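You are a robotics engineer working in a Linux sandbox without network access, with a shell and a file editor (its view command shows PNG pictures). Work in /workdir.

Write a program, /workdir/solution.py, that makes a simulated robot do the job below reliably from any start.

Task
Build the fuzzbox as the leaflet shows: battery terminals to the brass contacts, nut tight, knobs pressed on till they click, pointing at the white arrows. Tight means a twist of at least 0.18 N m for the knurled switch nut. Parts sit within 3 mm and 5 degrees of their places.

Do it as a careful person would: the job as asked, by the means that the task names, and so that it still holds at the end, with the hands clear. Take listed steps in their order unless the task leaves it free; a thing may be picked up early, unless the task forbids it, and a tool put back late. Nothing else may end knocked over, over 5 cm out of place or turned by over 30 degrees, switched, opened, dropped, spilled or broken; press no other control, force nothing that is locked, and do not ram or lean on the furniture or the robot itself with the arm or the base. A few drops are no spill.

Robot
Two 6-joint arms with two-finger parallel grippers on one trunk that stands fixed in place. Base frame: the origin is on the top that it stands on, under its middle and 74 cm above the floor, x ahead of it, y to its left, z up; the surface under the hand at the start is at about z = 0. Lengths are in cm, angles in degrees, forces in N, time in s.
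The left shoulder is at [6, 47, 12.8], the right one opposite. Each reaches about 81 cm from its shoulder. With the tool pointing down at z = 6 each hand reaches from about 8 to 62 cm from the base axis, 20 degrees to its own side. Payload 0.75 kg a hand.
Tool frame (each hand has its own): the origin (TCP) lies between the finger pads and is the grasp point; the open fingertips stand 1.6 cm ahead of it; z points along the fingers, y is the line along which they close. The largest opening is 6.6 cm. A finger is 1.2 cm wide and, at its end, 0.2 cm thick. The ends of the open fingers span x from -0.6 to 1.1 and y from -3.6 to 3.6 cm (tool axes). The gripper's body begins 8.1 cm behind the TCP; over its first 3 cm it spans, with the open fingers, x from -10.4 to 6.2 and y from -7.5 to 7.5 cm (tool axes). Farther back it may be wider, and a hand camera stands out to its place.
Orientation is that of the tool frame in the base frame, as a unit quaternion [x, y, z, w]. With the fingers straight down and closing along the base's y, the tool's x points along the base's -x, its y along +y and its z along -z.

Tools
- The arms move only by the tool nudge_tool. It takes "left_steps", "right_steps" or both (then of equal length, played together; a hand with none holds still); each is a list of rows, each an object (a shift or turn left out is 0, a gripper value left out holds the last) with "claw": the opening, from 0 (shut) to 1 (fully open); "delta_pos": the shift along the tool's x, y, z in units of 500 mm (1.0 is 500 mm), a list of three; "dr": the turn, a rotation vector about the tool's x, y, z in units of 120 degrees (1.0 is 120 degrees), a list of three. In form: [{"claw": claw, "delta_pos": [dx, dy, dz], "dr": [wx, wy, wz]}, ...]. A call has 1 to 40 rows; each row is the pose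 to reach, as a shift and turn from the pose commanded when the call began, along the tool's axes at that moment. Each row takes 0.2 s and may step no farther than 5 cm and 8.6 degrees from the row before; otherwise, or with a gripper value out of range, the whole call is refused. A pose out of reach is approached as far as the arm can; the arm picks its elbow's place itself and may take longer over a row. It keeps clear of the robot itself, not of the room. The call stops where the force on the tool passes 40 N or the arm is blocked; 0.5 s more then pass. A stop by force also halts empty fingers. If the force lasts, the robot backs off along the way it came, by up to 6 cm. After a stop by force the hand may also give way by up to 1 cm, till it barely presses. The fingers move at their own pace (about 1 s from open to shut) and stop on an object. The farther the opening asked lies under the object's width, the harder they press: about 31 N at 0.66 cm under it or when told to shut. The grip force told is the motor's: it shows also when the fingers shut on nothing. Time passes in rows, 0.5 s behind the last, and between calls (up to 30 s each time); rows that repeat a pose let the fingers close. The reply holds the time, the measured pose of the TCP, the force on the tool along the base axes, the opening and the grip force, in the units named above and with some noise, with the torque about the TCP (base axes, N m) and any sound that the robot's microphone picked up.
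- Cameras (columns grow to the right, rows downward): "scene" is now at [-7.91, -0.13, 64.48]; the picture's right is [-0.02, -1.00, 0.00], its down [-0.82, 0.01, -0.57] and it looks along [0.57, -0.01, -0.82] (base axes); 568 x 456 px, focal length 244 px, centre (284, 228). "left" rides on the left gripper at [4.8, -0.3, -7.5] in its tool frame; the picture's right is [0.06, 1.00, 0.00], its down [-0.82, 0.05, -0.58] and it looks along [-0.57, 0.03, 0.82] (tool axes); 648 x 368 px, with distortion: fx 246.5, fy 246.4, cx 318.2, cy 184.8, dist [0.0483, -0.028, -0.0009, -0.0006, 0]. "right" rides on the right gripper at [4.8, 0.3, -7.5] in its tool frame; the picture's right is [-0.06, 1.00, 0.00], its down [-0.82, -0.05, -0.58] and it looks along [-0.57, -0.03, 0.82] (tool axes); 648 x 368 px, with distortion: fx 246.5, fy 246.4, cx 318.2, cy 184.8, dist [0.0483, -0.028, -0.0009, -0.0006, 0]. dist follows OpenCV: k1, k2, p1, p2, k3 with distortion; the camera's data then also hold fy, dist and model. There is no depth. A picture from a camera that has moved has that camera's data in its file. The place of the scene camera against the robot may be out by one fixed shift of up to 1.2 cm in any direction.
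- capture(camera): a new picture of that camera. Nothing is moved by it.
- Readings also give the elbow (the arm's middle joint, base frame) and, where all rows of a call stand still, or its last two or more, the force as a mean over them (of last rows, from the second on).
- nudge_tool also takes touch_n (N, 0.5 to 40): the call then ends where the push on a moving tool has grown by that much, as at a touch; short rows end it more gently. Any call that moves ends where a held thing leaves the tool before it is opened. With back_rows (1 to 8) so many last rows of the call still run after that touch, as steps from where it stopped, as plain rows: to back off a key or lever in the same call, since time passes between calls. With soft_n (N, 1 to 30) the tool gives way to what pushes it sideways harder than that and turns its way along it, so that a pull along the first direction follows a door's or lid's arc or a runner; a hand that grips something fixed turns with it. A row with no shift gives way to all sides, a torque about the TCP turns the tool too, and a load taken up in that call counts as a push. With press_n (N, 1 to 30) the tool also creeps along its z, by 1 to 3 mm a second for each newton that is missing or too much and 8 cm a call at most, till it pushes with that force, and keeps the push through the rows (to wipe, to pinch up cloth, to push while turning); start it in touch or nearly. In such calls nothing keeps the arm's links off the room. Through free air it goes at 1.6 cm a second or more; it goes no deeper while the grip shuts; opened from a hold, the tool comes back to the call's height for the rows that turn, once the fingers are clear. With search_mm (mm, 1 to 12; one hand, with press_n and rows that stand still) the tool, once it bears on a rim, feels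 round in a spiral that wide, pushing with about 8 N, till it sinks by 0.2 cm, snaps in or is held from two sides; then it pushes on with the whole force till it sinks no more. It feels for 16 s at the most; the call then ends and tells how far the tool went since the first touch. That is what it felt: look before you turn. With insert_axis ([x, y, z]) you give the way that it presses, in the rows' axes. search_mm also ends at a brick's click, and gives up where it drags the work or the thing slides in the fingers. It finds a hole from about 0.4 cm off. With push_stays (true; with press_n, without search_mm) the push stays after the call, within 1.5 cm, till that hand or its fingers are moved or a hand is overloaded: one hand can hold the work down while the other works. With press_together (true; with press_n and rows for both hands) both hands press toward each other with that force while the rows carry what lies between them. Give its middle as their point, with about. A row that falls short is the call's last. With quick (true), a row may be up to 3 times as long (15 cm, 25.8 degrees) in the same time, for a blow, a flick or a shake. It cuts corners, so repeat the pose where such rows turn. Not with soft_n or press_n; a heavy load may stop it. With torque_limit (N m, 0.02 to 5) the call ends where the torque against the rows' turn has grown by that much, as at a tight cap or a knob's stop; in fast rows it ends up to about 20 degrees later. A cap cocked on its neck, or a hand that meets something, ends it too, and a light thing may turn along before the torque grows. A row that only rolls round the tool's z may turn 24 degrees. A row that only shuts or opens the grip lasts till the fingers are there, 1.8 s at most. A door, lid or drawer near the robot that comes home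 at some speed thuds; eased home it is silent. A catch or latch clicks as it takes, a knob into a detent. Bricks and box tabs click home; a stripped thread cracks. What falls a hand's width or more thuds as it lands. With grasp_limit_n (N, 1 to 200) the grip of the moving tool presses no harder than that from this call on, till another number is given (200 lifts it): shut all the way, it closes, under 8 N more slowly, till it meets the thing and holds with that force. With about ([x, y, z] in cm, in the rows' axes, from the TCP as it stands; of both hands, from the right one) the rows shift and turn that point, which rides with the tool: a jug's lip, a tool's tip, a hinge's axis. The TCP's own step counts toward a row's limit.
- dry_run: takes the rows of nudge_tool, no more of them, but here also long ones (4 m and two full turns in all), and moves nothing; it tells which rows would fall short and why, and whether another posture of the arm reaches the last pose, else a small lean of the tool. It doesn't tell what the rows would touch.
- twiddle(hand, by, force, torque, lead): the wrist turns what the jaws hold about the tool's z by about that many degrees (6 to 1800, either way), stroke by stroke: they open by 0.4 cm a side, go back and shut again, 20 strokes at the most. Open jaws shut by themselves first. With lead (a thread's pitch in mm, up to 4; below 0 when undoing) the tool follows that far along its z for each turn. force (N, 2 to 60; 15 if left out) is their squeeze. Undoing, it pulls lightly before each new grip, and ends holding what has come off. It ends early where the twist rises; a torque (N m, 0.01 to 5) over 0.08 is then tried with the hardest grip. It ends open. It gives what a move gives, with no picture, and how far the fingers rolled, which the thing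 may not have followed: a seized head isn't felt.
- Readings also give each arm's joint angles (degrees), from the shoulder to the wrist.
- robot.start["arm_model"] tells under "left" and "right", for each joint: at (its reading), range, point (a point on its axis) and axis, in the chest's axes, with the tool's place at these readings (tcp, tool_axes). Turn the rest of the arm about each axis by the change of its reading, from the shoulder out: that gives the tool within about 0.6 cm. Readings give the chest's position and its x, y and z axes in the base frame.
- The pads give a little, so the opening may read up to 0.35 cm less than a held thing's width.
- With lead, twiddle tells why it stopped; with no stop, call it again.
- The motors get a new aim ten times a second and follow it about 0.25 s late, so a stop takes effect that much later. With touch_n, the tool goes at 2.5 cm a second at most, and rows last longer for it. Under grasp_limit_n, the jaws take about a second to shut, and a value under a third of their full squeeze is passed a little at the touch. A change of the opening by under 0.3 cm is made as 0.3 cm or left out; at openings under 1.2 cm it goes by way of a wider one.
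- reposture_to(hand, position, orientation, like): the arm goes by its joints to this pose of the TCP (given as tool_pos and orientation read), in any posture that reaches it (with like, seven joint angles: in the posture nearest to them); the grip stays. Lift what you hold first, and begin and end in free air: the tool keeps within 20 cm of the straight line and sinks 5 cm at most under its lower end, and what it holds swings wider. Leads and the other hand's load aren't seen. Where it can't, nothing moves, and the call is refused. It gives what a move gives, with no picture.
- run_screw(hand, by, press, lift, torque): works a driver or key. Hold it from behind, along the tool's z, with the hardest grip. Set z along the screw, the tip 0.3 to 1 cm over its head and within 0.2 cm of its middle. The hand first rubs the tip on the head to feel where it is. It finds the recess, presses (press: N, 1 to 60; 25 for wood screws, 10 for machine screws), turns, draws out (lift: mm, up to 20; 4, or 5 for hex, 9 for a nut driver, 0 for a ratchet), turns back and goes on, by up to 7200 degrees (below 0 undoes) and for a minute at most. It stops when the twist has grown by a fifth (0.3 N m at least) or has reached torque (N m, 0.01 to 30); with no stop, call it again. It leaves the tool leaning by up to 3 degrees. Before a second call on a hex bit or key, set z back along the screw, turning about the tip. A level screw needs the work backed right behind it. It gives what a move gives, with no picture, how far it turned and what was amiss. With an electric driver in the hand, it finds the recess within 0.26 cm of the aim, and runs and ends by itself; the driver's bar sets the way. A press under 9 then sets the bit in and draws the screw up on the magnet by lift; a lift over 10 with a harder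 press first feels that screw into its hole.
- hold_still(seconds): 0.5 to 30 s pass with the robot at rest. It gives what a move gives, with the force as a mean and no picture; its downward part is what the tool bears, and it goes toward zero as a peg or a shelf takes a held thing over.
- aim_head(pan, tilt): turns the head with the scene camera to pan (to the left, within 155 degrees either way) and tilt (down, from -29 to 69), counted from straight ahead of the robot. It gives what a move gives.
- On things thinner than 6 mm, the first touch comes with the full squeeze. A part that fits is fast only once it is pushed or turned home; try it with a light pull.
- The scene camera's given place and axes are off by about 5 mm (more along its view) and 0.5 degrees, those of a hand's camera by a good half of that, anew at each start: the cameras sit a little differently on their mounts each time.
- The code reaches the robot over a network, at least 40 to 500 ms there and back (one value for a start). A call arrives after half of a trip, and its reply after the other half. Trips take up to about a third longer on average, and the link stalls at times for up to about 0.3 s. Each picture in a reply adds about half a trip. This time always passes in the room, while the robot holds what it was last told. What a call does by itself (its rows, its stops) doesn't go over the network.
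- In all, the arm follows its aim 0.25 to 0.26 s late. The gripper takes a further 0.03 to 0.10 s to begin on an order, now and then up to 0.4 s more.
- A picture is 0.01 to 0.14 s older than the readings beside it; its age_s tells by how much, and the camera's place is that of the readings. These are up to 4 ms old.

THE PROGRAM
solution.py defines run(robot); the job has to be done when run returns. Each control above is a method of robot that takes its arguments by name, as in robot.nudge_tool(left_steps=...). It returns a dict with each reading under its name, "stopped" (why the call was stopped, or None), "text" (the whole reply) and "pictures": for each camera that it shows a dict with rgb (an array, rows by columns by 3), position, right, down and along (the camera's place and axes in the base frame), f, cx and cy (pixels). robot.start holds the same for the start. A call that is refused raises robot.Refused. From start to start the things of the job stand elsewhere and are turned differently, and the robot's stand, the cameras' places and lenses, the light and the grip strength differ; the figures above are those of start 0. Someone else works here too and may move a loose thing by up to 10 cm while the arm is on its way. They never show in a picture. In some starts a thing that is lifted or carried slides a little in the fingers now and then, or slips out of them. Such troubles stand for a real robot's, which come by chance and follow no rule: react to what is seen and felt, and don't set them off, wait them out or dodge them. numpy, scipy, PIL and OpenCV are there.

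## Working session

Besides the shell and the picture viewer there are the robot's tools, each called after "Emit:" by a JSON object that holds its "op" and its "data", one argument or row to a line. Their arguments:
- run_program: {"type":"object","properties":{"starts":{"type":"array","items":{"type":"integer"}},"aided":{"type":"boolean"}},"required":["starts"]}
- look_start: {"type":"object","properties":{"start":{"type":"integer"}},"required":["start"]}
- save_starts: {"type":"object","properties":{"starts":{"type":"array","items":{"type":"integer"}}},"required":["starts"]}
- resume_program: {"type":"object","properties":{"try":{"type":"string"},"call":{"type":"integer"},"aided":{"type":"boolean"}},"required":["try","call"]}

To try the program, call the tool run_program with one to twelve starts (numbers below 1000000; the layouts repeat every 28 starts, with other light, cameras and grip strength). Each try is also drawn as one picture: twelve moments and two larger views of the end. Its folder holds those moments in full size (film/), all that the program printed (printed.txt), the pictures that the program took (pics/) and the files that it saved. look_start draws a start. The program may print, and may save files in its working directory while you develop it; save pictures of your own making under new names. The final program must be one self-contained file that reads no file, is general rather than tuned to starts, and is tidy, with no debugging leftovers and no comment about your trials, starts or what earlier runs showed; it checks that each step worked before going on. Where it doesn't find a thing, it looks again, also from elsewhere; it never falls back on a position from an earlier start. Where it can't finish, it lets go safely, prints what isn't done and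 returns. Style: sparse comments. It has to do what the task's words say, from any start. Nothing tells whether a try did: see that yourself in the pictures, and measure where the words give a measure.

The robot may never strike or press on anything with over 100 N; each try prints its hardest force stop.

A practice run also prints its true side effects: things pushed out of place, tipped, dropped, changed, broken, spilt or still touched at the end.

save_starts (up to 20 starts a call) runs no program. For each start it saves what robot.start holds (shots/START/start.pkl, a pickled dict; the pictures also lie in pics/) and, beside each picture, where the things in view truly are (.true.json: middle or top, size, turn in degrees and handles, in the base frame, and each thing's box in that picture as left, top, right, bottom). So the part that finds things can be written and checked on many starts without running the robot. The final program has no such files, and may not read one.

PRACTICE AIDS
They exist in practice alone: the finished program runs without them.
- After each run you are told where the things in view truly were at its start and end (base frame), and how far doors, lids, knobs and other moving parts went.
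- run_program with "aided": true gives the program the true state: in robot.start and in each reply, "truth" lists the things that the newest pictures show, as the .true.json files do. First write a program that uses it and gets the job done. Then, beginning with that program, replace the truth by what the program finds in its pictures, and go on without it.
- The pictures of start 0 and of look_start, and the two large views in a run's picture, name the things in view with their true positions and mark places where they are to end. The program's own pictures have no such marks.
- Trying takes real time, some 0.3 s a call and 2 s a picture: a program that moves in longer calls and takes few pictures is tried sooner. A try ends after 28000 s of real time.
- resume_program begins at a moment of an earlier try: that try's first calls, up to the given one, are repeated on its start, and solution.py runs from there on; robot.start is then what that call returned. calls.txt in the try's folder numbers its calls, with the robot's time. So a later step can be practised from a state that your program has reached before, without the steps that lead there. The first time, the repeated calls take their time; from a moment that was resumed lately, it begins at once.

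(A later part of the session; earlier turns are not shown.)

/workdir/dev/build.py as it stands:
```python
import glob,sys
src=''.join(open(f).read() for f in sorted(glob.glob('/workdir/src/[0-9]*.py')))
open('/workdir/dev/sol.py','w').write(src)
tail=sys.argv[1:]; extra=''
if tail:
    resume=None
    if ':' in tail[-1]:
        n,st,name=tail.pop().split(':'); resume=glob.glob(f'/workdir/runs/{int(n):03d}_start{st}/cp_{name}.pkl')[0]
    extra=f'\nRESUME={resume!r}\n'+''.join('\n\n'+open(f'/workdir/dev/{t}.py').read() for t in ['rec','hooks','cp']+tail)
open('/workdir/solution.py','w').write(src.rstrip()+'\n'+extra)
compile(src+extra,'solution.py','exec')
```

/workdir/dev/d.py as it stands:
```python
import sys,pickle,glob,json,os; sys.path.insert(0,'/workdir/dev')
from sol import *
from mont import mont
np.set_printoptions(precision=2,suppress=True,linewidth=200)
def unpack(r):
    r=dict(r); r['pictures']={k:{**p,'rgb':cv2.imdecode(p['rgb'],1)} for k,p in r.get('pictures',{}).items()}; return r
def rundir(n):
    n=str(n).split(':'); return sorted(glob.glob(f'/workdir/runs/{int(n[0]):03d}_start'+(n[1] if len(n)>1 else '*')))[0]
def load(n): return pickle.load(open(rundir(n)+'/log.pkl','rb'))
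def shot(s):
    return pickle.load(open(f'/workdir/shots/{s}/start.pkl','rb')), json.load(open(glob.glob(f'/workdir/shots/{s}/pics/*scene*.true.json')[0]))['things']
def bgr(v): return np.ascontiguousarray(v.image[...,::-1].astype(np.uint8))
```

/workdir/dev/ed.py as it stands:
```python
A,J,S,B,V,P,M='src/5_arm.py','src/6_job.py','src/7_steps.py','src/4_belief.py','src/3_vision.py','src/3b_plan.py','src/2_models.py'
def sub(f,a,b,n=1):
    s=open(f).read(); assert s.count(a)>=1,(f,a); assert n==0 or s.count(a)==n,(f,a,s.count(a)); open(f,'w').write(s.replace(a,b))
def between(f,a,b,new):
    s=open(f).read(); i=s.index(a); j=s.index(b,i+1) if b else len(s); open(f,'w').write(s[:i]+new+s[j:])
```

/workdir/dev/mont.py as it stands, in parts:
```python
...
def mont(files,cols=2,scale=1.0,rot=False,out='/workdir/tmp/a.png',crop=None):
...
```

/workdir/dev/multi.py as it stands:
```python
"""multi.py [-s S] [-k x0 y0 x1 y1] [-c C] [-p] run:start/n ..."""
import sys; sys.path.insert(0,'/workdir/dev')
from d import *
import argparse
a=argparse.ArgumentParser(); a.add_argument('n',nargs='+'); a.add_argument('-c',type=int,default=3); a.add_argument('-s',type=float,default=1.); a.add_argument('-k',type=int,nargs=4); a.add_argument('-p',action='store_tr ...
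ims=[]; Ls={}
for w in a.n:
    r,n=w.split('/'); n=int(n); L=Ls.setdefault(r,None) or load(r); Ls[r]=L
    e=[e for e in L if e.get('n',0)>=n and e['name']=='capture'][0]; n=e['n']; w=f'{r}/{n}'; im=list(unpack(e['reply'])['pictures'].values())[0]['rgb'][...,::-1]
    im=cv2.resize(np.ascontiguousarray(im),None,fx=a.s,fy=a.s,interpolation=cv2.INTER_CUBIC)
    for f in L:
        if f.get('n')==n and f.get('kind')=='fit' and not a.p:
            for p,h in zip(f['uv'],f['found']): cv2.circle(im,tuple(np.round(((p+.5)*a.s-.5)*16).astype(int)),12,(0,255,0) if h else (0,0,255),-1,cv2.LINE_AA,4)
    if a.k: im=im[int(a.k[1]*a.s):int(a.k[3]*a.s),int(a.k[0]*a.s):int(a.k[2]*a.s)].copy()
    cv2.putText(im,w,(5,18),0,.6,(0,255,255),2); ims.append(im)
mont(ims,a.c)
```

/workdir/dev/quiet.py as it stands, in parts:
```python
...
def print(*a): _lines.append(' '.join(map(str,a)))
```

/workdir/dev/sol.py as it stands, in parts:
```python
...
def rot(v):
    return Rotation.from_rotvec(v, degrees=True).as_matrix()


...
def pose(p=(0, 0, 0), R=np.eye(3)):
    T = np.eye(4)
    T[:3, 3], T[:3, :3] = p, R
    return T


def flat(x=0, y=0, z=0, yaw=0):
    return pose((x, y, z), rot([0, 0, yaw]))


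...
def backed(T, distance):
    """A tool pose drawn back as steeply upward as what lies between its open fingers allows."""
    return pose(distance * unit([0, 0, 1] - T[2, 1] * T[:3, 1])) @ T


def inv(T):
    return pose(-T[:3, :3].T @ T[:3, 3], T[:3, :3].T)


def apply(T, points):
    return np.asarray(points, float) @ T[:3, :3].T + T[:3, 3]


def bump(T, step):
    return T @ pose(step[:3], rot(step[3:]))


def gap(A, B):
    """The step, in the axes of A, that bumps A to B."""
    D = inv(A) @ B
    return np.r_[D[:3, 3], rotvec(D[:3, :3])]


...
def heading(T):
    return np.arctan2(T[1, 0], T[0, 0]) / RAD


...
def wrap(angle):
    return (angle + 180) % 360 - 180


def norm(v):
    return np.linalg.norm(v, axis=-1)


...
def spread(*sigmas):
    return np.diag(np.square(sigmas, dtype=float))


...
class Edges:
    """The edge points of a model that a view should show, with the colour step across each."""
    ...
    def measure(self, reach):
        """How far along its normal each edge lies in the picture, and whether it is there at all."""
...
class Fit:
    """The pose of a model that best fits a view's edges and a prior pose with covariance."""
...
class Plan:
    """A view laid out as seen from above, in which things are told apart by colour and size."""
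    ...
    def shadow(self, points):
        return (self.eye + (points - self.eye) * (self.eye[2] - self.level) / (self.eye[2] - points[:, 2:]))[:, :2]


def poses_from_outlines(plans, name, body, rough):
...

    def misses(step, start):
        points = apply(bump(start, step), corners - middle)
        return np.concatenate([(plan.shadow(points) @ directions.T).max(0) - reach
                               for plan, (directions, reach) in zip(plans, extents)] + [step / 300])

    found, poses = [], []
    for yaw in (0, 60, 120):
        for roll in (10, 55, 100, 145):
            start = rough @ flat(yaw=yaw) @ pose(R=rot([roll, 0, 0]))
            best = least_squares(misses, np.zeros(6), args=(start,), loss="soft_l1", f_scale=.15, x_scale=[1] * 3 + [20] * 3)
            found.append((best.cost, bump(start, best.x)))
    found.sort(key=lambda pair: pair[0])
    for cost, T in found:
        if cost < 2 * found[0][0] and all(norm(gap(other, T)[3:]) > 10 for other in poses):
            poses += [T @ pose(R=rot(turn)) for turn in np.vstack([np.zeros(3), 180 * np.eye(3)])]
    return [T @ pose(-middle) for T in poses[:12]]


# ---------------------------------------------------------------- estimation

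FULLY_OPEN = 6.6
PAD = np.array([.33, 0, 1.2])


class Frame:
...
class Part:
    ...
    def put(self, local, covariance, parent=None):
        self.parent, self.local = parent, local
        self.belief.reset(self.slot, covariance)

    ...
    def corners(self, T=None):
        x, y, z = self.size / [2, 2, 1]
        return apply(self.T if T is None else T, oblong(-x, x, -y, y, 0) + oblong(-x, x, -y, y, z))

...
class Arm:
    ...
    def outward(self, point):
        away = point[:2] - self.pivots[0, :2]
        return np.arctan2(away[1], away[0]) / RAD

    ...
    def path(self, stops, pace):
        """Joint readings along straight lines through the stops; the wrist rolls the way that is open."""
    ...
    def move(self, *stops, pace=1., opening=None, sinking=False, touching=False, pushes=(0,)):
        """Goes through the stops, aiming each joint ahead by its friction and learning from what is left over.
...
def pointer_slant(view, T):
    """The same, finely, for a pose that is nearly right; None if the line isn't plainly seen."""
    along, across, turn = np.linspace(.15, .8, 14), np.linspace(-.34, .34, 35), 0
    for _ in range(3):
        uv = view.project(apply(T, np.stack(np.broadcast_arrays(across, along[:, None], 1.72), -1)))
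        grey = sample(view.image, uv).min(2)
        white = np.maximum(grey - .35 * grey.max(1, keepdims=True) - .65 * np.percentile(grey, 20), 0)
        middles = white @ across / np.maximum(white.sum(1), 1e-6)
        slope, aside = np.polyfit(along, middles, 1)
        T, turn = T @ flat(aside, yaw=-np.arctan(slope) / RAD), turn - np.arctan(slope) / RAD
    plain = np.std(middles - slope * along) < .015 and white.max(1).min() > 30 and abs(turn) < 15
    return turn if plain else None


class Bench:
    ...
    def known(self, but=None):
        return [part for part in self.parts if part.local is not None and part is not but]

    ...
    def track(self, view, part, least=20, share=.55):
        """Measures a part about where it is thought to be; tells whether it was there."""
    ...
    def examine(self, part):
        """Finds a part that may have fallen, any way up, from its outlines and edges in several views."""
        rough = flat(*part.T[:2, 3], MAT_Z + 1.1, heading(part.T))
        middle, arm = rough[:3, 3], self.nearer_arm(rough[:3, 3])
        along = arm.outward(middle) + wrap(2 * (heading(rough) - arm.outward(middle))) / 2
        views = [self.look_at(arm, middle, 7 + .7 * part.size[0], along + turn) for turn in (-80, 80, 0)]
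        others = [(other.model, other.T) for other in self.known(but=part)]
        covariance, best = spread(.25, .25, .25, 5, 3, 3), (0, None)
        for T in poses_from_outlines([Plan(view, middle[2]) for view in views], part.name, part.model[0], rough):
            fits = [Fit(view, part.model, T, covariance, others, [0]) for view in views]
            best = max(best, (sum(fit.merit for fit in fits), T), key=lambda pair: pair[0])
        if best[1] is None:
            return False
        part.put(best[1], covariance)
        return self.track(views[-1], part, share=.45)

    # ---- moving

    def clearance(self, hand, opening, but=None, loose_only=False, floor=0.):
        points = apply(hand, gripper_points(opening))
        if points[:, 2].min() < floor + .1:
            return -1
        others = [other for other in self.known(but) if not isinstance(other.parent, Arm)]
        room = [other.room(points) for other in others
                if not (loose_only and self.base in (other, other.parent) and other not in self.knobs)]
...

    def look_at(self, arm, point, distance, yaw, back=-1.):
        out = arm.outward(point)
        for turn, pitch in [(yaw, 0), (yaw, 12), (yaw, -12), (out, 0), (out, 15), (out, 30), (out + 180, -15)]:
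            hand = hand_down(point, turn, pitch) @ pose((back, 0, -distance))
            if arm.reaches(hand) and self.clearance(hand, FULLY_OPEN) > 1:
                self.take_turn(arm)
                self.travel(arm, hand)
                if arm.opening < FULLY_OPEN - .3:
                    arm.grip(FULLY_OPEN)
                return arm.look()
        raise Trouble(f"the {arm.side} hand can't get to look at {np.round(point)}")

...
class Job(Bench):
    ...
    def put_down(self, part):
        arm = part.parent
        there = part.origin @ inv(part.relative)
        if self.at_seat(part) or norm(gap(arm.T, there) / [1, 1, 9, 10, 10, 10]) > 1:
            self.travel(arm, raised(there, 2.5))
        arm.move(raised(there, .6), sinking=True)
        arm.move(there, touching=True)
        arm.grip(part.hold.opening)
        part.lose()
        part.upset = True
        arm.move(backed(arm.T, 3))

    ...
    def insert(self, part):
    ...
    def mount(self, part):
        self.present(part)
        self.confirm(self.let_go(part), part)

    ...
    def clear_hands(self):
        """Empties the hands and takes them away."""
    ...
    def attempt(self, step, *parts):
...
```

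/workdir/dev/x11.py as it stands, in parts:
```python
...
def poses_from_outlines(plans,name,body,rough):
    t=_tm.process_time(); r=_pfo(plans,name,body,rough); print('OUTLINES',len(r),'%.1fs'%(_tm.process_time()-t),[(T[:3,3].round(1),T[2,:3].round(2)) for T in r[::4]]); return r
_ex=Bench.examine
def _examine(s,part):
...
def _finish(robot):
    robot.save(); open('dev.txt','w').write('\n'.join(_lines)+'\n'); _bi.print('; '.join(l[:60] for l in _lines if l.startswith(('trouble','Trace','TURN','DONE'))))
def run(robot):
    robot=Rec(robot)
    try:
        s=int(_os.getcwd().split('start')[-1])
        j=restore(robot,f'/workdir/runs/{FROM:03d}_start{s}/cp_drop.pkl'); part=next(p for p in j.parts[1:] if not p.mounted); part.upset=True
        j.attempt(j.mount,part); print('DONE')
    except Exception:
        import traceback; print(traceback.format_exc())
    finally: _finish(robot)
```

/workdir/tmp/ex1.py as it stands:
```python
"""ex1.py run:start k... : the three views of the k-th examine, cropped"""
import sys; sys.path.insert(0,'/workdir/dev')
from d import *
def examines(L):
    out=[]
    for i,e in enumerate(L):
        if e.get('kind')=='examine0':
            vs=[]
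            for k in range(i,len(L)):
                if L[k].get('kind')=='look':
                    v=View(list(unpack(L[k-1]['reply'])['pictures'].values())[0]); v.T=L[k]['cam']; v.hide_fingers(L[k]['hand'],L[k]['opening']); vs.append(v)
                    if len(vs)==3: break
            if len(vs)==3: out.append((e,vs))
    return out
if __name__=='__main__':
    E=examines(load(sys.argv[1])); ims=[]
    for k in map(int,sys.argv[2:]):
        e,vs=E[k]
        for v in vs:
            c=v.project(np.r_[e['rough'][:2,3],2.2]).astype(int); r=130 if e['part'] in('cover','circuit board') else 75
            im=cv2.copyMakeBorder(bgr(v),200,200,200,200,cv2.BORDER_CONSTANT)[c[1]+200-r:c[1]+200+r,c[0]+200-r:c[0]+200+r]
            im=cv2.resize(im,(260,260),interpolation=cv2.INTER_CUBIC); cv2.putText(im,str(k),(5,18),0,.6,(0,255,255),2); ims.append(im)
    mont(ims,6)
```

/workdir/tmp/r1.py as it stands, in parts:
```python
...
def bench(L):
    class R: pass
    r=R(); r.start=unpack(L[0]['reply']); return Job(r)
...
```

View /workdir/tmp/a.png

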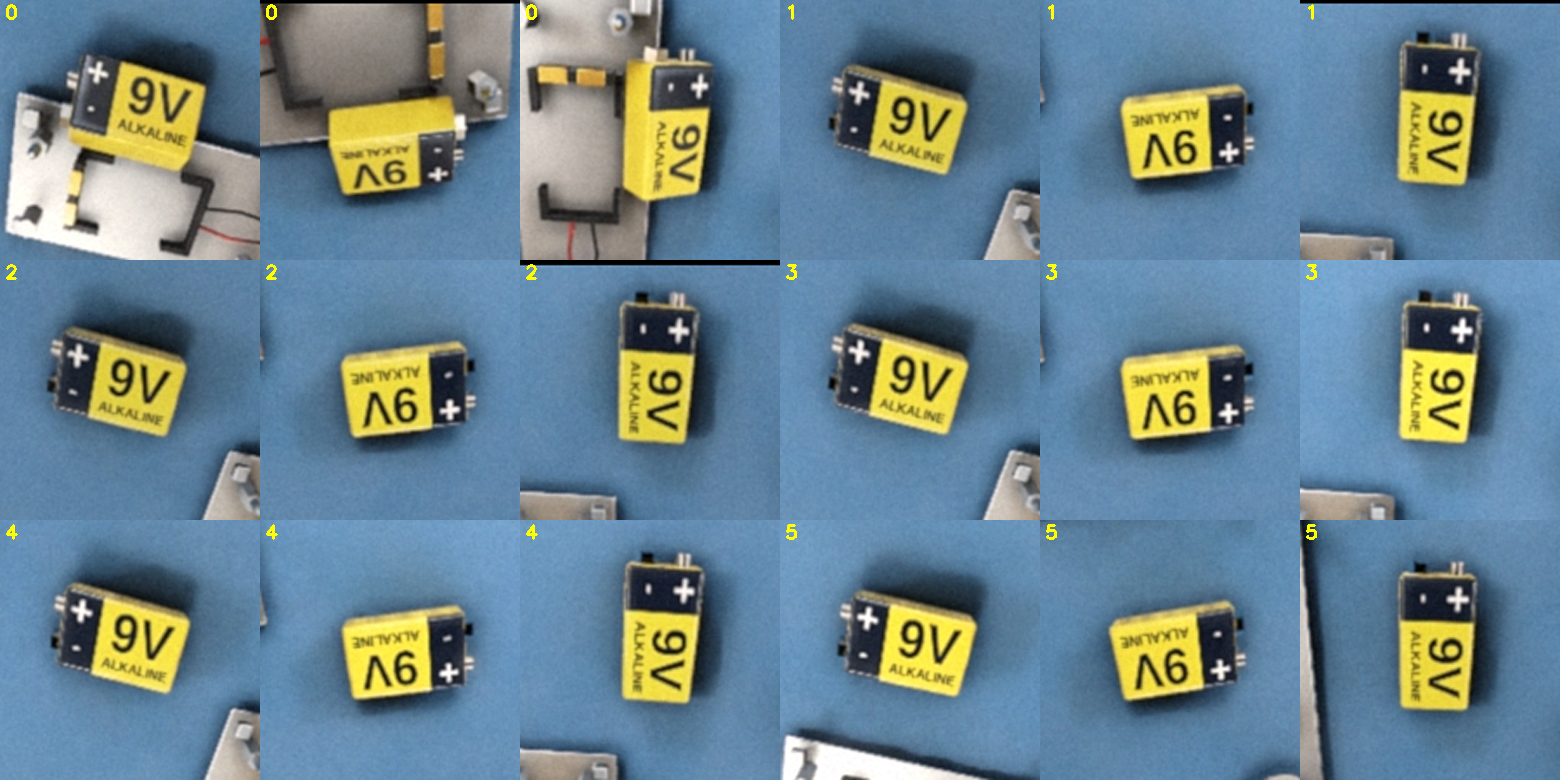

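```bash
cd /workdir && grep -E "OUTL|EXAM|TURN|trouble|grip|BAD|stopped|hold|Lt" runs/036_start5/dev.txt | grep -v "grip 6.6" | cut -c1-170 | head -32; python3 dev/multi.py -s .62 -c 4 $(python3 - <<'EOF'
import pickle
L=pickle.load(open('runs/036_start5/log.pkl','rb'))
print(' '.join(f"36:5/{e['n']}" for e in L if e['name']=='capture' and 'left' in e['reply']['pictures'])[:200].rsplit(' ',1)[0].split()[:12].__repr__().replace("'","").replace(',','')[1:-1])
EOF
)
```

```text
OUTLINES 4 0.1s [(array([10.2,  6. , -0.9]), array([-0.03, -0.  ,  1.  ]))]
EXAMINE cover True [10.21  5.86  1.99] yaw 95 up [-0.02  0.05 -1.  ]
TURN left w0.2 here tilt 3 there tilt 76 goal [30.43 23.82  4.74] tilt 104
[118] L grip 0.0 -> 0.23 f [-0.7  0.4 -0.4]  
  hold cover pad at [-0.03 -0.05  0.47] up [ 0.01 -0.01  1.  ]
[124] t=209.0 Lt [29.78 23.04  7.45] y-60 err [ 0.05 -0.04  0.06] [1.  0.1 0.4] f [ 1.4 -0.5  0.3] w 0.23   
[125] L grip 2.0 -> 2.03 f [-2.9  1.2 -1.3]  
OUTLINES 4 0.1s [(array([26.9, 29.1, -0.2]), array([-0.01, -0.02,  1.  ]))]
EXAMINE cover True [26.9  28.79  3.  ] yaw 123 up [-0.02  0.04 -1.  ]
TURN left w0.2 here tilt 3 there tilt 76 goal [40.18 27.43  4.74] tilt 104
[143] L grip 0.0 -> 0.23 f [-0.9  1.1 -0.7]  
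  [145] left cover BAD n=2 sh=0.04 su=5.0 [  0.3   -0.04   0.42   1.03 -13.52  -1.44]
trouble: the cover sits badly in the hand
[148] t=249.7 Lt [24.94 26.52  4.82] y-57 err [-0.03  0.08  0.53] [-0.1 -0.4 -0. ] f [-4.6  5.5 20. ] w 0.23   
[149] L grip 2.0 -> 2.03 f [ 1.1 -0.8 -2.6]  
OUTLINES 8 0.1s [(array([27.2, 28.9, -0.4]), array([0.01, 0.05, 1.  ])), (array([27.1, 28.9,  2.9]), array([-0.01,  0.13, -0.99]))]
EXAMINE cover True [27.3  28.67  2.87] yaw -57 up [ 0.01  0.03 -1.  ]
TURN left w0.2 here tilt 2 there tilt 76 goal [39.57 28.18  4.74] tilt 104
[167] L grip 0.0 -> 0.23 f [ 1.4 -0.5  0.3]  
  hold cover pad at [-0.22  0.06  0.17] up [0.04 0.02 1.  ]
[172] t=291.1 Lt [40.15 28.45  7.45] y-62 err [-0.08  0.01 -0.4 ] [ 0.5  1.3 -0.7] f [-2.   2.5 -0.4] w 0.23   
[173] L grip 2.0 -> 2.03 f [ 1.6 -3.7 -2. ]  
OUTLINES 4 0.1s [(array([38.1, 30. , -0.4]), array([-0.01,  0.01,  1.  ]))]
EXAMINE cover True [38.23 29.78  2.93] yaw 131 up [-0.01 -0.01 -1.  ]
TURN left w0.2 here tilt 1 there tilt 76 goal [30.43 26.82  4.74] tilt 104
[191] L grip 0.0 -> 0.23 f [ 0.9 -0.5  0. ]  
  hold cover pad at [0.11 0.1  0.09] up [-0.   -0.01  1.  ]
[196] t=338.0 Lt [29.73 26.94  7.37] y120 err [ 0.06 -0.03 -0.05] [ 0.4 -0.3  0.4] f [-1.6  0.9  0.2] w 0.23   
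[197] L grip 2.0 -> 2.03 f [ 1.6 -0.2 -0.8]  
OUTLINES 4 0.1s [(array([27.4, 25.3, -0.3]), array([-0.02, -0.02,  1.  ]))]
EXAMINE cover True [27.32 25.05  2.91] yaw 119 up [-0.02  0.03 -1.  ]
TURN left w0.2 here tilt 2 there tilt 76 goal [36.35 29.    4.74] tilt 104
```

View /workdir/tmp/a.png

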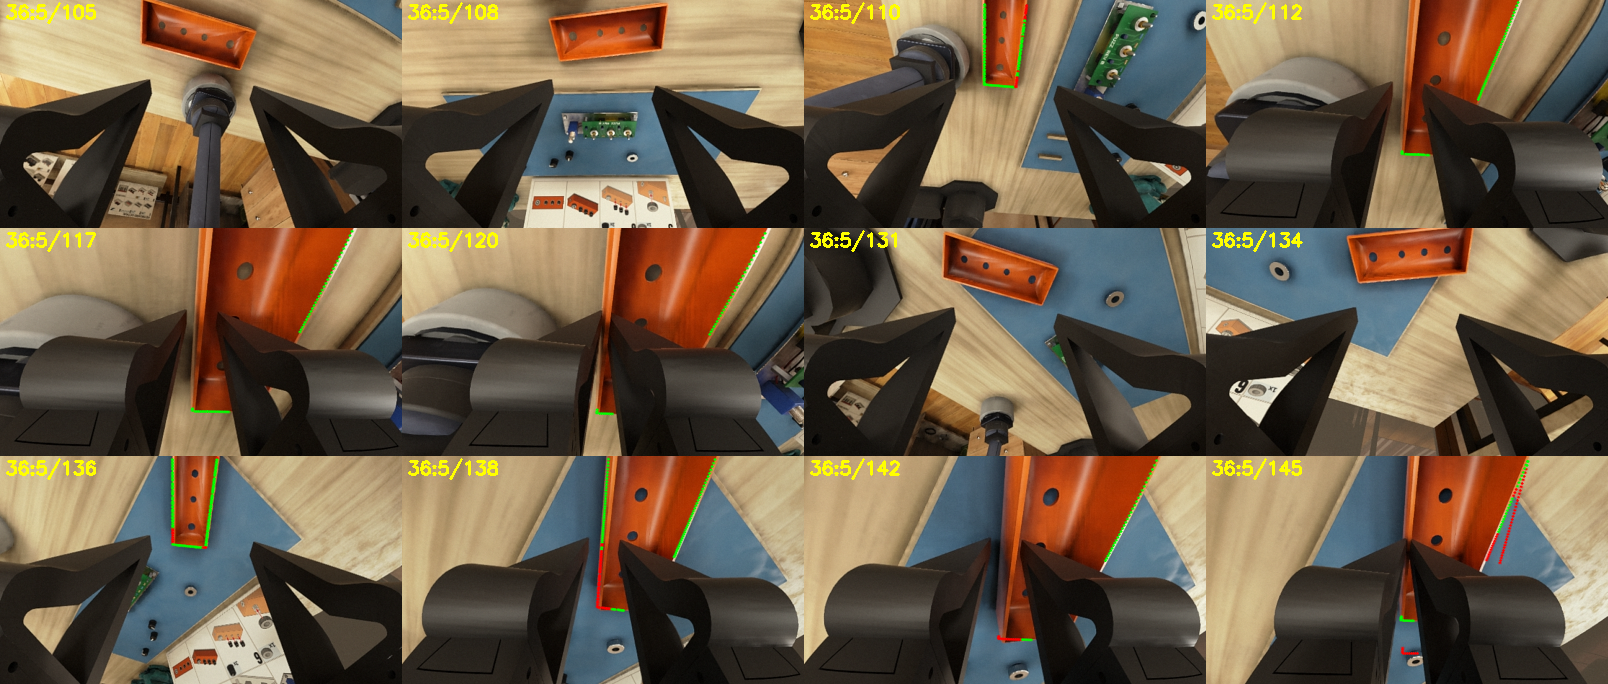

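```bash
cd /workdir && cat > tmp/e8.py <<'EOF'
import sys; sys.path.insert(0,'dev')
from ed import *
between(P,'    def misses(step, start):',None,'''    def misses(step, start):
        points = apply(bump(start, step), corners - middle)
        beyond = np.concatenate([(plan.shadow(points) @ directions.T).max(0) - reach
                                 for plan, (directions, reach) in zip(plans, extents)])
        return np.r_[np.where(beyond > 0, .3 * np.tanh(beyond / .3), beyond), step / 300]

    starts = [rough @ flat(yaw=yaw) @ pose(R=rot([roll, 0, 0])) for yaw in (0, 60, 120) for roll in (10, 55, 100, 145)]
    found = [least_squares(misses, np.zeros(6), args=(T,), loss="soft_l1", f_scale=.2, x_scale=[1] * 3 + [20] * 3) for T in starts]
    poses = []
    for best, start in sorted(zip(found, starts), key=lambda pair: pair[0].cost):
        T = bump(start, best.x)
        if all(norm(gap(other, T)[3:]) > 10 for other in poses):
            poses += [T @ pose(R=rot(turn)) for turn in np.vstack([np.zeros(3), 180 * np.eye(3)])]
    return [T @ pose(-middle) for T in poses[:12]]


def fit_views(views, model, T, others):
    """Fits one pose to the edges in several views; gives its merit too."""
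    covariance, between_views = spread(.3, .3, .4, 6, 4, 4), spread(.06, .06, .06, .6, .6, .6)
    for view in views + views:
        fit = Fit(view, model, T, covariance, others, [0])
        T, covariance = fit.T, np.linalg.inv(np.linalg.inv(covariance) + fit.info) + between_views
    return sum(Fit(view, model, T, between_views, others, [0]).merit for view in views), T
''')
between(J,'        along = arm.outward(middle) + wrap','    # ---- moving','''        distance, along = 6 + .7 * part.size[0], arm.outward(middle) + wrap(2 * (heading(rough) - arm.outward(middle))) / 2
        views = [self.look_at(arm, middle, distance, along + turn, distance / 4 - 2.8, 22) for turn in (-100, 100, 0)]
        others = [(other.model, other.T) for other in self.known(but=part)]
        poses = poses_from_outlines([Plan(view, middle[2]) for view in views], part.name, part.model[0], rough)
        if not poses:
            return False
        _, T = max((fit_views(views, part.model, T, others) for T in poses), key=lambda fit: fit[0])
        part.put(T, spread(.12, .12, .12, 1.5, 1, 1))
        return part.corners()[:, 2].min() > -.7 and self.track(views[-1], part)

''')
sub(J,'def look_at(self, arm, point, distance, yaw, back=-1.):','def look_at(self, arm, point, distance, yaw, back=-1., lean=0):')
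sub(J,'[(yaw, 0), (yaw, 12), (yaw, -12), (out, 0)','[(yaw, lean), (yaw, 12), (yaw, -12), (out, 0)')
sub(S,'''        part.upset = True
        arm.move(backed(arm.T, 3))''','''        part.upset = True
        arm.move(backed(arm.T, 5))''')
sub('dev/x11.py','''_ex=Bench''','''_fv=fit_views
def fit_views(*a):
    m,T=_fv(*a); print('   hyp %.0f'%m,T[:3,3],'%.0f'%heading(T),T[2,:3]); return m,T
_ex=Bench''')
sub('dev/x11.py',"j.attempt(j.mount,part); print('DONE')","""
        for _ in range(3):
            try: j.mount(part); print('DONE'); break
            except Trouble as t: print('trouble:',t); j.clear_hands()""")
sub('dev/x11.py',"'; '.join(l[:60] for l in _lines if l.startswith(('trouble','Trace','TURN','DONE')))","'; '.join(l[:42] for l in _lines if l.startswith(('trouble','Trace','TURN','DONE')))[:400]")
EOF
python3 tmp/e8.py; python3 dev/build.py quiet f28 x11
```

```text
(no output)
```

Emit:
{"op": "resume_program", "data": {
  "try": "028_start3",
  "call": 39
}}

```text
start 3: the program ran to its end; ended at 618 s after 290 calls; force stops 0; side effects: none; picture: runs/037_start3/film.png
truly, at the start (base frame, cm): yellow pedal battery middle [34.8, 23.9, 2.0], turned -5.0 degrees; fuzz circuit board middle [26.5, -17.0, 3.6], turned -90.0 degrees; orange pedal cover middle [36.8, 31.0, 2.8], turned 7.0 degrees; knurled switch nut middle [42.3, 11.8, 1.7], turned 36.0 degrees; black pedal knob middle [43.3, -5.4, 2.0], turned -110.0 degrees; black pedal knob middle [38.3, -10.2, 2.0], turned 147.0 degrees; black pedal knob middle [41.5, -14.6, 2.0], turned 125.0 degrees; pedal base middle [27.5, 4.0, 4.1], turned -90.0 degrees; pedal parts board middle [34.0, 4.0, 1.1], turned -90.0 degrees; fuzzbox leaflet middle [58.5, 4.0, 13.3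], turned -90.0 degrees; teal t-shirt middle [59.2, -34.8, 4.4], its own corners (two of the hem, then the upper outer ends) [[49.8, -35.6, 0.3], [60.2, -32.9, 0.2], [51.1, -47.6, 1.2], [52.3, -28.8, 0.1]], the middle of its top edge [70.2, -38.0, 0.5], 12% lying open
truly, at the end (base frame, cm): yellow pedal battery middle [27.5, 6.4, 3.0], turned -90.0 degrees; fuzz circuit board middle [26.5, -17.0, 3.6], turned -90.0 degrees; orange pedal cover middle [36.8, 31.0, 2.8], turned 7.0 degrees; knurled switch nut middle [42.3, 11.8, 1.7], turned 36.0 degrees; black pedal knob middle [43.3, -5.4, 2.0], turned -110.0 degrees; black pedal knob middle [38.3, -10.2, 2.0], turned 147.0 degrees; black pedal knob middle [41.5, -14.6, 2.0], turned 125.0 degrees; pedal base middle [27.5, 4.0, 4.1], turned -90.0 degrees; pedal parts board middle [34.0, 4.0, 1.1], turned -90.0 degrees; fuzzbox leaflet middle [58.5, 4.0, 13.3], turned -90.0 degrees; teal t-shirt middle [59.2, -34.8, 4.4], its own corners (two of the hem, then the upper outer ends) [[49.8, -35.6, 0.3], [60.2, -32.9, 0.2], [51.1, -47.6, 1.2], [52.3, -28.8, 0.1]], the middle of its top edge [70.2, -38.0, 0.5], 12% lying open
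TURN left w4.8 here tilt 22 there tilt 8 g; TURN left w4.8 here tilt 2 there tilt 2 go; TURN left w4.8 here tilt 42 there tilt 32 ; TURN left w4.8 here tilt 34 there tilt 41 ; trouble: the battery doesn't come to lie u; TURN left w4.8 here tilt 35 there tilt 40 ; TURN left w4.8 here tilt 34 there tilt 41 ; TURN left w4.8 here tilt 43 there tilt 32 ; TURN left w4.8 here tilt 10 there tilt 35 ; trou
```

Emit:
{"op": "resume_program", "data": {
  "try": "028_start6",
  "call": 40
}}

```text
start 6: the program ran to its end; ended at 154 s after 31 calls; force stops 0; side effects: none; picture: runs/038_start6/film.png
truly, at the start (base frame, cm): yellow pedal battery middle [34.9, 27.3, 2.0], turned 15.0 degrees; fuzz circuit board middle [26.5, -17.0, 3.6], turned -90.0 degrees; orange pedal cover middle [27.5, 24.5, 2.8], turned -94.0 degrees; knurled switch nut middle [40.4, 12.9, 1.7], turned 79.0 degrees; black pedal knob middle [37.5, -2.0, 2.0], turned -65.0 degrees; black pedal knob middle [42.2, -7.8, 2.0], turned -28.0 degrees; black pedal knob middle [40.3, -15.6, 2.0], turned 36.0 degrees; pedal base middle [27.5, 4.0, 4.1], turned -90.0 degrees; pedal parts board middle [34.0, 4.0, 1.1], turned -90.0 degrees; fuzzbox leaflet middle [60.5, -0.4, 13.3], turned -90.0 degrees; teal t-shirt middle [59.2, -34.8, 4.4], its own corners (two of the hem, then the upper outer ends) [[49.8, -35.6, 0.3], [60.2, -32.9, 0.2], [51.1, -47.6, 1.2], [52.3, -28.8, 0.1]], the middle of its top edge [70.2, -38.0, 0.5], 12% lying open
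truly, at the end (base frame, cm): yellow pedal battery middle [32.3, 19.1, 2.4], turned -73.0 degrees; fuzz circuit board middle [26.5, -17.0, 3.6], turned -90.0 degrees; orange pedal cover middle [27.5, 24.5, 2.8], turned -94.0 degrees; knurled switch nut middle [40.4, 12.9, 1.7], turned 79.0 degrees; black pedal knob middle [37.5, -2.0, 2.0], turned -65.0 degrees; black pedal knob middle [42.2, -7.8, 2.0], turned -28.0 degrees; black pedal knob middle [40.3, -15.6, 2.0], turned 36.0 degrees; teal t-shirt middle [59.2, -34.8, 4.4], its own corners (two of the hem, then the upper outer ends) [[49.8, -35.6, 0.3], [60.2, -32.9, 0.2], [51.1, -47.6, 1.2], [52.3, -28.8, 0.1]], the middle of its top edge [70.2, -38.0, 0.5], 12% lying open; pedal base middle [27.5, 4.0, 4.1], turned -90.0 degrees; pedal parts board middle [34.0, 4.0, 1.1], turned -90.0 degrees
trouble: no way to take the battery; trouble: no way to take the battery; trouble: no way to take the battery
```

Emit:
{"op": "resume_program", "data": {
  "try": "028_start5",
  "call": 100
}}

```text
start 5: the program ran to its end; ended at 838 s after 282 calls; force stops 0; side effects: none; picture: runs/039_start5/film.png
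truly, at the start (base frame, cm): yellow pedal battery middle [42.9, 26.2, 2.0], turned -51.0 degrees; fuzz circuit board middle [26.5, -17.0, 3.6], turned -90.0 degrees; orange pedal cover middle [28.6, 27.3, 2.8], turned -73.0 degrees; knurled switch nut middle [38.6, 12.2, 1.7], turned 146.0 degrees; black pedal knob middle [37.7, -4.0, 2.0], turned -99.0 degrees; black pedal knob middle [40.7, -8.5, 2.0], turned 178.0 degrees; black pedal knob middle [42.9, -17.9, 2.0], turned 84.0 degrees; pedal base middle [27.5, 4.0, 4.1], turned -90.0 degrees; pedal parts board middle [34.0, 4.0, 1.1], turned -90.0 degrees; fuzzbox leaflet middle [59.9, 3.5, 13.3], turned -91.0 degrees; teal t-shirt middle [59.2, -34.8, 4.4], its own corners (two of the hem, then the upper outer ends) [[49.8, -35.6, 0.3], [60.2, -32.9, 0.2], [51.1, -47.6, 1.2], [52.3, -28.8, 0.1]], the middle of its top edge [70.2, -38.0, 0.5], 12% lying open
truly, at the end (base frame, cm): fuzz circuit board middle [27.5, 5.9, 5.0], turned -91.0 degrees; orange pedal cover middle [27.6, 20.5, 2.8], turned 101.0 degrees; knurled switch nut middle [38.7, 11.9, 1.7], turned 147.0 degrees; black pedal knob middle [37.7, -4.0, 2.0], turned -99.0 degrees; black pedal knob middle [40.7, -8.5, 2.0], turned 178.0 degrees; black pedal knob middle [42.9, -17.9, 2.0], turned 84.0 degrees; pedal base middle [27.5, 4.0, 4.1], turned -90.0 degrees; teal t-shirt middle [59.2, -34.8, 4.4], its own corners (two of the hem, then the upper outer ends) [[49.8, -35.6, 0.3], [60.2, -32.9, 0.2], [51.1, -47.6, 1.2], [52.3, -28.8, 0.1]], the middle of its top edge [70.2, -38.0, 0.5], 12% lying open; pedal parts board middle [34.0, 4.0, 1.1], turned -90.0 degrees
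TURN left w0.2 here tilt 2 there tilt 76 g; TURN left w0.2 here tilt 7 there tilt 76 g; TURN left w3.4 here tilt 11 there tilt 60 ; TURN left w0.2 here tilt 3 there tilt 76 g; trouble: the cover doesn't come to lie upr; TURN left w0.2 here tilt 6 there tilt 76 g; TURN left w3.4 here tilt 10 there tilt 60 ; TURN left w0.2 here tilt 8 there tilt 76 g; TURN left w0.2 here tilt 8 there tilt 76 g; trou
```

```bash
cd /workdir && for r in 037_start3 038_start6 039_start5; do echo == $r; python3 - <<EOF
import re
hy=[];n=0
for l in open('runs/$r/dev.txt'):
    if l.startswith('   hyp'):
        m=re.match(r'   hyp (\S+) .*\] (\S+) \[(.*)\]',l); hy.append((int(m[1]),m[2],' '.join('%.1f'%float(x) for x in m[3].split())))
    if l.startswith('EXAM') and n<6:
        print(n,l.strip()[8:],'|',sorted(hy,reverse=True)[:4]); hy=[]; n+=1
EOF
done; python3 tmp/ex1.py 37:3 0 1 2 3; cp tmp/a.png tmp/b.png; python3 tmp/ex1.py 39:5 0 1 2 3; python3 -c "
import cv2,numpy as np
cv2.imwrite('tmp/a.png',np.vstack([cv2.imread('tmp/b.png'),cv2.imread('tmp/a.png')]))"
```

```text
== 037_start3
0 battery True [30.18  7.46  1.54] yaw -88 up [ 0.04 -0.5   0.86] | [(103, '-88', '0.0 -0.5 0.9'), (103, '-88', '0.0 -0.5 0.9'), (87, '-90', '-0.0 0.5 -0.8'), (80, '-90', '-0.0 0.5 -0.8')]
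1 battery True [37.28  1.9   2.39] yaw -90 up [-0.01 -0.85 -0.52] | [(95, '-90', '-0.0 -0.8 -0.5'), (93, '-90', '0.0 -0.8 -0.5'), (69, '90', '0.0 0.8 -0.5'), (59, '-91', '0.1 0.8 0.5')]
2 battery True [34.92 13.97  2.92] yaw -89 up [-0.07  0.04 -1.  ] | [(122, '-89', '-0.0 0.1 -1.0'), (52, '-90', '0.0 0.7 -0.7'), (43, '-89', '-0.0 1.0 0.2'), (40, '-88', '-0.0 -1.0 -0.3')]
3 battery True [28.53 19.9   2.13] yaw -89 up [-0.02 -1.    0.  ] | [(152, '-89', '-0.0 -1.0 0.0'), (151, '-89', '-0.0 -1.0 0.0'), (151, '-89', '-0.0 -1.0 0.0'), (127, '-89', '-0.0 1.0 -0.0')]
4 battery True [37.32 19.94  2.94] yaw -89 up [-0.07 -0.02 -1.  ] | [(119, '-89', '-0.0 -0.1 -1.0'), (115, '-89', '0.0 0.0 1.0'), (90, '92', '0.0 0.1 -1.0'), (66, '92', '0.0 -0.1 1.0')]
5 battery True [29.62 19.52  2.04] yaw -90 up [-0.01  1.   -0.  ] | [(143, '-90', '-0.0 1.0 0.0'), (124, '90', '-0.0 -1.0 -0.0'), (123, '90', '-0.0 -1.0 -0.0'), (117, '90', '-0.0 1.0 0.0')]
== 038_start6
0 battery True [33.09 19.23  2.21] yaw -73 up [0.01 1.   0.02] | [(75, '-73', '0.0 1.0 -0.0'), (6, '107', '-0.0 -0.8 -0.6'), (6, '-76', '-0.2 0.8 -0.6'), (6, '-71', '0.1 -0.6 0.8')]
1 battery True [31.46 18.76  2.19] yaw -72 up [ 0.04 -1.    0.  ] | [(92, '-72', '0.0 -1.0 0.0'), (40, '-72', '0.0 0.9 0.4'), (13, '-72', '0.1 0.8 -0.6'), (7, '-82', '0.2 -0.8 -0.5')]
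2 battery True [31.45 18.84  2.21] yaw -72 up [ 0.04 -1.   -0.  ] | [(93, '-72', '0.0 -1.0 0.0'), (71, '107', '-0.0 -1.0 0.0'), (13, '-85', '-0.2 -0.3 -0.9'), (10, '100', '0.1 0.3 -0.9')]
== 039_start5
0 cover True [9.96 5.93 2.93] yaw 95 up [-0.03  0.03 -1.  ] | [(117, '95', '-0.0 0.0 -1.0'), (116, '95', '-0.0 0.0 -1.0'), (115, '-85', '0.0 -0.0 -1.0'), (113, '-85', '0.0 -0.0 -1.0')]
1 cover True [32.84 23.38  3.87] yaw 151 up [-0.03  0.12 -0.99] | [(202, '150', '-0.0 0.1 -1.0'), (198, '-30', '0.0 -0.1 -1.0'), (197, '150', '-0.0 0.1 -1.0'), (177, '151', '-0.0 0.0 1.0')]
2 cover True [29.21 18.09  5.52] yaw -59 up [0.2  0.98 0.01] | [(313, '-59', '0.2 1.0 0.0'), (310, '-59', '0.2 1.0 0.0'), (270, '121', '-0.2 1.0 -0.0'), (269, '121', '-0.2 -1.0 0.0')]
3 cover True [38.12 25.28  3.81] yaw 30 up [ 0.04  0.04 -1.  ] | [(267, '30', '0.0 0.0 -1.0'), (256, '-150', '-0.0 -0.0 -1.0'), (254, '30', '0.0 0.0 -1.0'), (250, '-150', '-0.0 -0.0 -1.0')]
4 cover True [24.01 32.    3.99] yaw -11 up [ 0.02 -0.1  -0.99] | [(107, '-11', '0.0 -0.1 -1.0'), (106, '169', '-0.0 0.1 -1.0'), (105, '169', '-0.0 0.1 -1.0'), (102, '169', '0.0 -0.0 1.0')]
5 cover True [26.31 19.69  5.44] yaw -93 up [ 0.17 -0.99  0.01] | [(283, '-93', '0.2 -1.0 0.0'), (264, '-93', '0.2 1.0 -0.0'), (264, '-93', '0.2 1.0 -0.0'), (259, '87', '-0.2 -1.0 -0.0')]
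```

View /workdir/tmp/a.png

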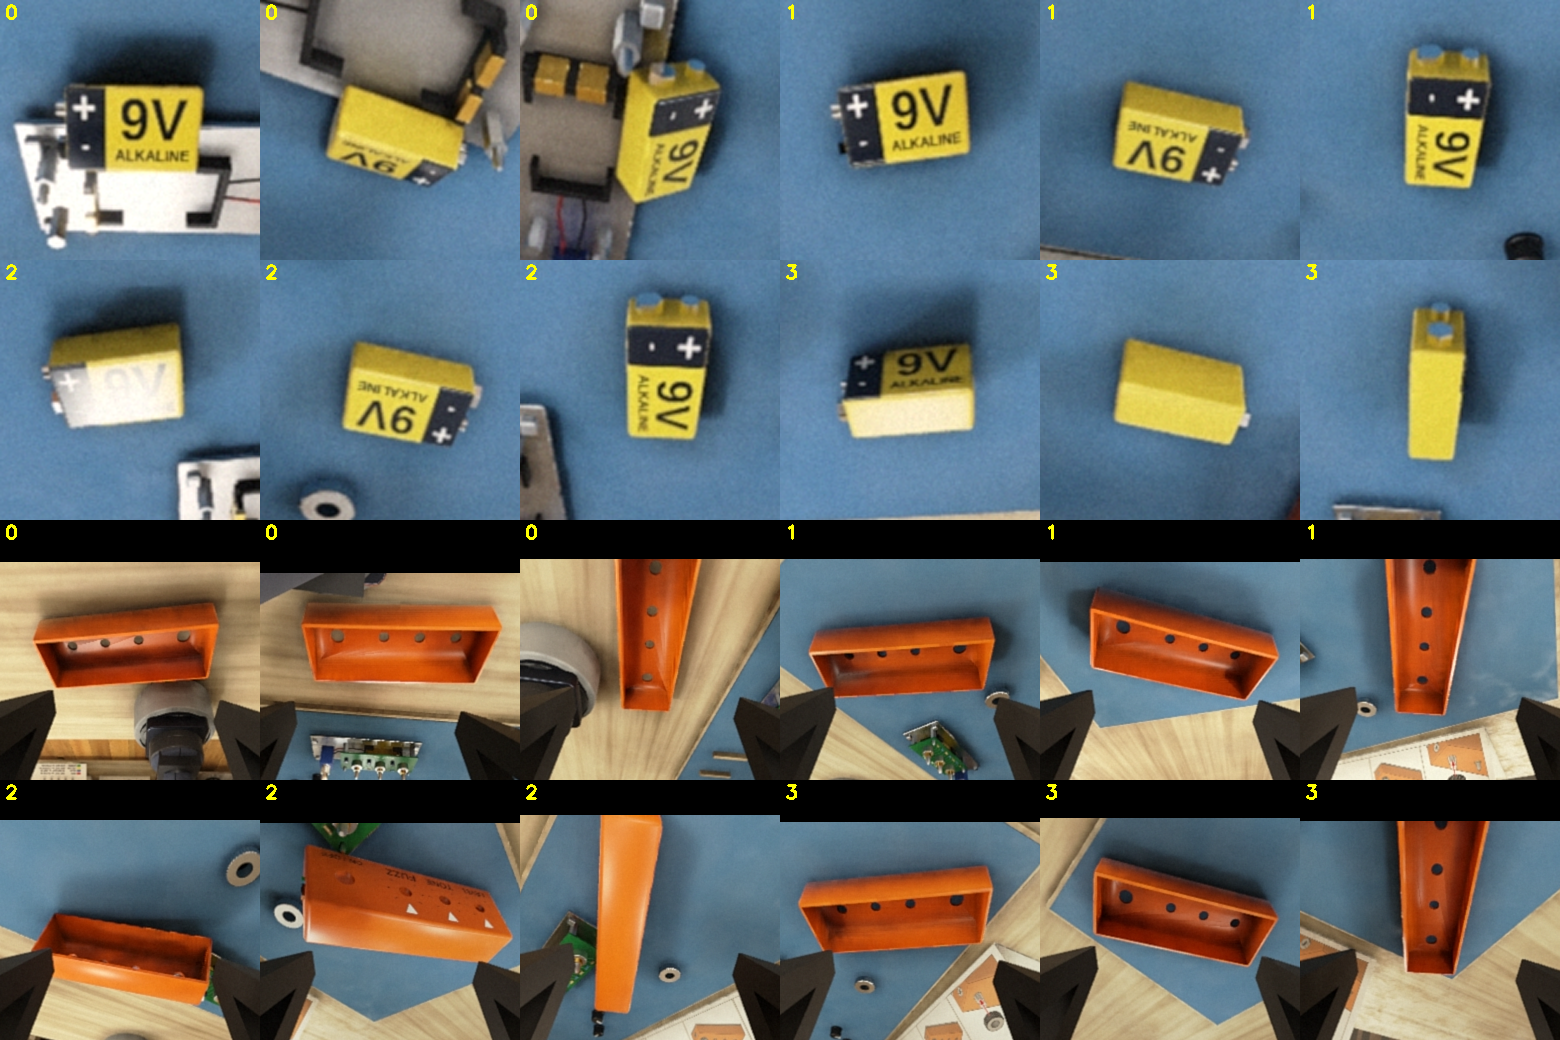

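```bash
cd /workdir && grep -E "TURN|EXAM|grip|hold|\] t=|BAD" runs/039_start5/dev.txt | grep -v "grip 6.6" | cut -c1-150 | sed -n 17,48p; cat > tmp/ex2.py <<'EOF'
import sys; sys.path.insert(0,'/workdir/tmp')
from ex1 import *
from r1 import bench
L=load(sys.argv[1]); E=examines(L); j=bench(L); ims=[]
for k in map(int,sys.argv[2:]):
    e,vs=E[k]; part=j.parts[e['idx']]; others=[(p.model,T) for p,T in zip(j.parts,e['all']) if T is not None and p is not part]
    rough=flat(*e['rough'][:2,3],2.2,heading(e['rough']))
    P=poses_from_outlines([Plan(v,2.2) for v in vs],part.name,part.model[0],rough)
    m,T=max((fit_views(vs,part.model,T,others) for T in P[:4]),key=lambda f:f[0]); print(k,P[0][:3,3],m,T[:3,3],part.corners(T)[:,2].min())
    for v in vs:
        ed=Edges(v,part.model,T,others); sh,cl=ed.measure(2.5); im=cv2.resize(bgr(v),None,fx=2,fy=2,interpolation=cv2.INTER_CUBIC)
        for p,h in zip(ed.uv,cl&(abs(sh)<1.2)): cv2.circle(im,tuple(np.round(((p+.5)*2-.5)*16).astype(int)),14,(0,255,0) if h else (255,0,255),-1,cv2.LINE_AA,4)
        ims.append(im[:360,400:900])
mont(ims,3)
EOF
python3 tmp/ex2.py 39:5 1 2 3
```

```text
[126] t=226.1 L  [27. 35. 20.] y-30 err [-0.13  0.09 -0.04] [ 0.  -0.1  0. ] f [ 4.  -2.3  2.7] w 2.03   
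[128] t=231.3 L  [38.83 29.88 17.59] y-128 err [ 0.04  0.08 -0.03] [-0.1  0.  -0.1] f [-6.1  1.4 -2.6] w 2.03   
[132] t=240.9 L  [31.56 16.27 17.59] y72 err [0.13 0.05 0.09] [0.1 0.1 0. ] f [-3.3  5.4 -1.9] w 6.61   
[134] t=245.5 L  [27.08 27.4  17.59] y-28 err [-0.02  0.2  -0.03] [ 0.  -0.1 -0. ] f [ 3.4 -3.7  2.1] w 6.61   
EXAMINE cover True [32.84 23.38  3.87] yaw 151 up [-0.03  0.12 -0.99]
TURN left w0.2 here tilt 7 there tilt 76 goal [27.43 17.82  4.74] tilt 104
[137] t=266.2 L  [30.98 20.74  7.21] y151 err [-0.1   0.02  0.12] [-0.1  0.1  0.2] f [ 0.9 -0.6  2.5] w 1.97   
[139] t=268.0 Ls [31.16 21.02  4.8 ] y151 err [-0.01  0.09 -0.01] [-0.1 -0.2 -0. ] f [-0.2 -1.3  1.8] w 1.97   
[140] t=269.1 Ls [31.23 21.14  3.71] y151 err [ 0.04 -0.03 -0.08] [-0.1 -0.  -0.3] f [ 0.  -1.5  2.1] w 1.97   
[142] L grip 0.0 -> 0.23 f [ 0.1  0.2 -0.3]  
[143] t=272.6 L  [31.2  21.06  5.54] y151 err [ 0.07 -0.09 -0.33] [0.7 0.4 0.3] f [-0.9 -0.3 -4.8] w 0.23   
  hold cover pad at [-0.08  0.07  0.18] up [-0.01 -0.02  1.  ]
[148] t=290.2 L  [26.74 17.74  9.87] y121 err [ 0.28 -0.16  0.22] [-0.2 -0.2  0. ] f [ 2.2 -0.1  0.6] w 0.23   
[149] t=291.4 Ls [26.74 17.74  7.97] y121 err [ 0.22 -0.17  1.06] [-2.7 -0.8 -0.6] f [-0.1  3.6 12.3] w 0.32   
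[150] t=292.6 Lt [26.74 17.74  7.37] y121 err [ 0.18 -0.17  1.42] [-2.6 -0.5 -0.5] f [-1.9  6.2 22.7] w 0.38   
[151] L grip 2.0 -> 1.97 f [-0.7  0.4 -2. ]  
[152] t=295.4 L  [31.51 19.26  9.37] y120 err [ 0.18 -0.14 -0.24] [ 0.1 -0.1  0. ] f [-5.7  1.6  1.3] w 1.97   
[154] t=304.4 L  [27. 35. 20.] y-30 err [-0.15  0.13 -0.23] [0.5 0.6 0.1] f [ 3.6 -2.8  2.2] w 1.97   
[157] t=311.4 L  [37.31 21.65 17.59] y-152 err [-0.14  0.09 -0.02] [ 0.1 -0.   0.3] f [-6.2  3.1 -2. ] w 1.97   
[161] t=321.2 L  [25.08 12.24 17.59] y48 err [ 0.32  0.14 -0.07] [ 0.2 -0.1  0. ] f [-2.6  6.  -1.7] w 6.58   
[163] t=325.7 L  [25.59 24.24 17.59] y-52 err [-0.23  0.09 -0.36] [0.2 0.2 0. ] f [ 3.1 -3.7  1.2] w 6.58   
EXAMINE cover True [29.21 18.09  5.52] yaw -59 up [0.2  0.98 0.01]
TURN left w3.4 here tilt 11 there tilt 60 goal [37.58 26.74  2.55] tilt 30
[165] t=340.0 L  [27.66 17.55 12.35] y-59 err [-0.11  0.25 -0.39] [ 0.5  0.4 -0.3] f [-0.9  2.6  1.3] w 4.7   
[167] t=341.7 Ls [27.61 17.53  9.92] y-59 err [ 0.02  0.1  -0.14] [ 0.3 -0.3 -0.1] f [ 1. -1.  3.] w 4.7   
[168] t=342.8 Ls [27.6  17.53  8.82] y-59 err [ 0.03 -0.01  0.09] [-0.  -0.2  0.1] f [ 0.3 -0.9  2.5] w 4.7   
[170] L grip 0.0 -> 3.25 f [ 1.1 -0.9 -1. ]  
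[171] t=346.5 L  [27.6  17.62 10.88] y-59 err [ 0.03  0.28 -0.39] [0.4 0.2 0.1] f [-1.  -0.3 -5.1] w 3.25   
  hold cover pad at [-0.09  0.13  0.02] up [ 0.   -1.   -0.01]
[174] t=354.2 L  [36.74 28.68  8.26] y30 err [-0.03  0.04  0.03] [-0.4  0.1 -0. ] f [1.4 0.3 0.6] w 3.25   
[175] t=355.3 Ls [36.74 28.68  6.36] y30 err [-0.02 -0.01  0.04] [-0.2 -0.  -0.1] f [ 1.  -0.5  1.4] w 3.25   
[176] t=356.5 Lt [36.74 28.68  5.76] y30 err [ 0.01 -0.15  0.06] [-0.4 -0.1  0. ] f [0.9 0.4 0.5] w 3.25   Traceback (most recent call last):
  File "/workdir/tmp/ex2.py", line 4, in <module>
    L=load(sys.argv[1]); E=examines(L); j=bench(L); ims=[]
                                          ~~~~~^^^
  File "/workdir/tmp/r1.py", line 9, in bench
    r=R(); r.start=unpack(L[0]['reply']); return Job(r)
                                                 ~~~^^^
  File "/workdir/dev/sol.py", line 1063, in __init__
    self.arms = self.left, self.right = Arm(robot, "left", self.belief), Arm(robot, "right", self.belief)
                                        ~~~^^^^^^^^^^^^^^^^^^^^^^^^^^^^
  File "/workdir/dev/sol.py", line 773, in __init__
    self.mount = inv(self.read_pose(start)) @ camera_pose(start["pictures"][side])
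                                                          ~~~~~~~~~~~~~~~~~^^^^^^
KeyError: 'left'
```

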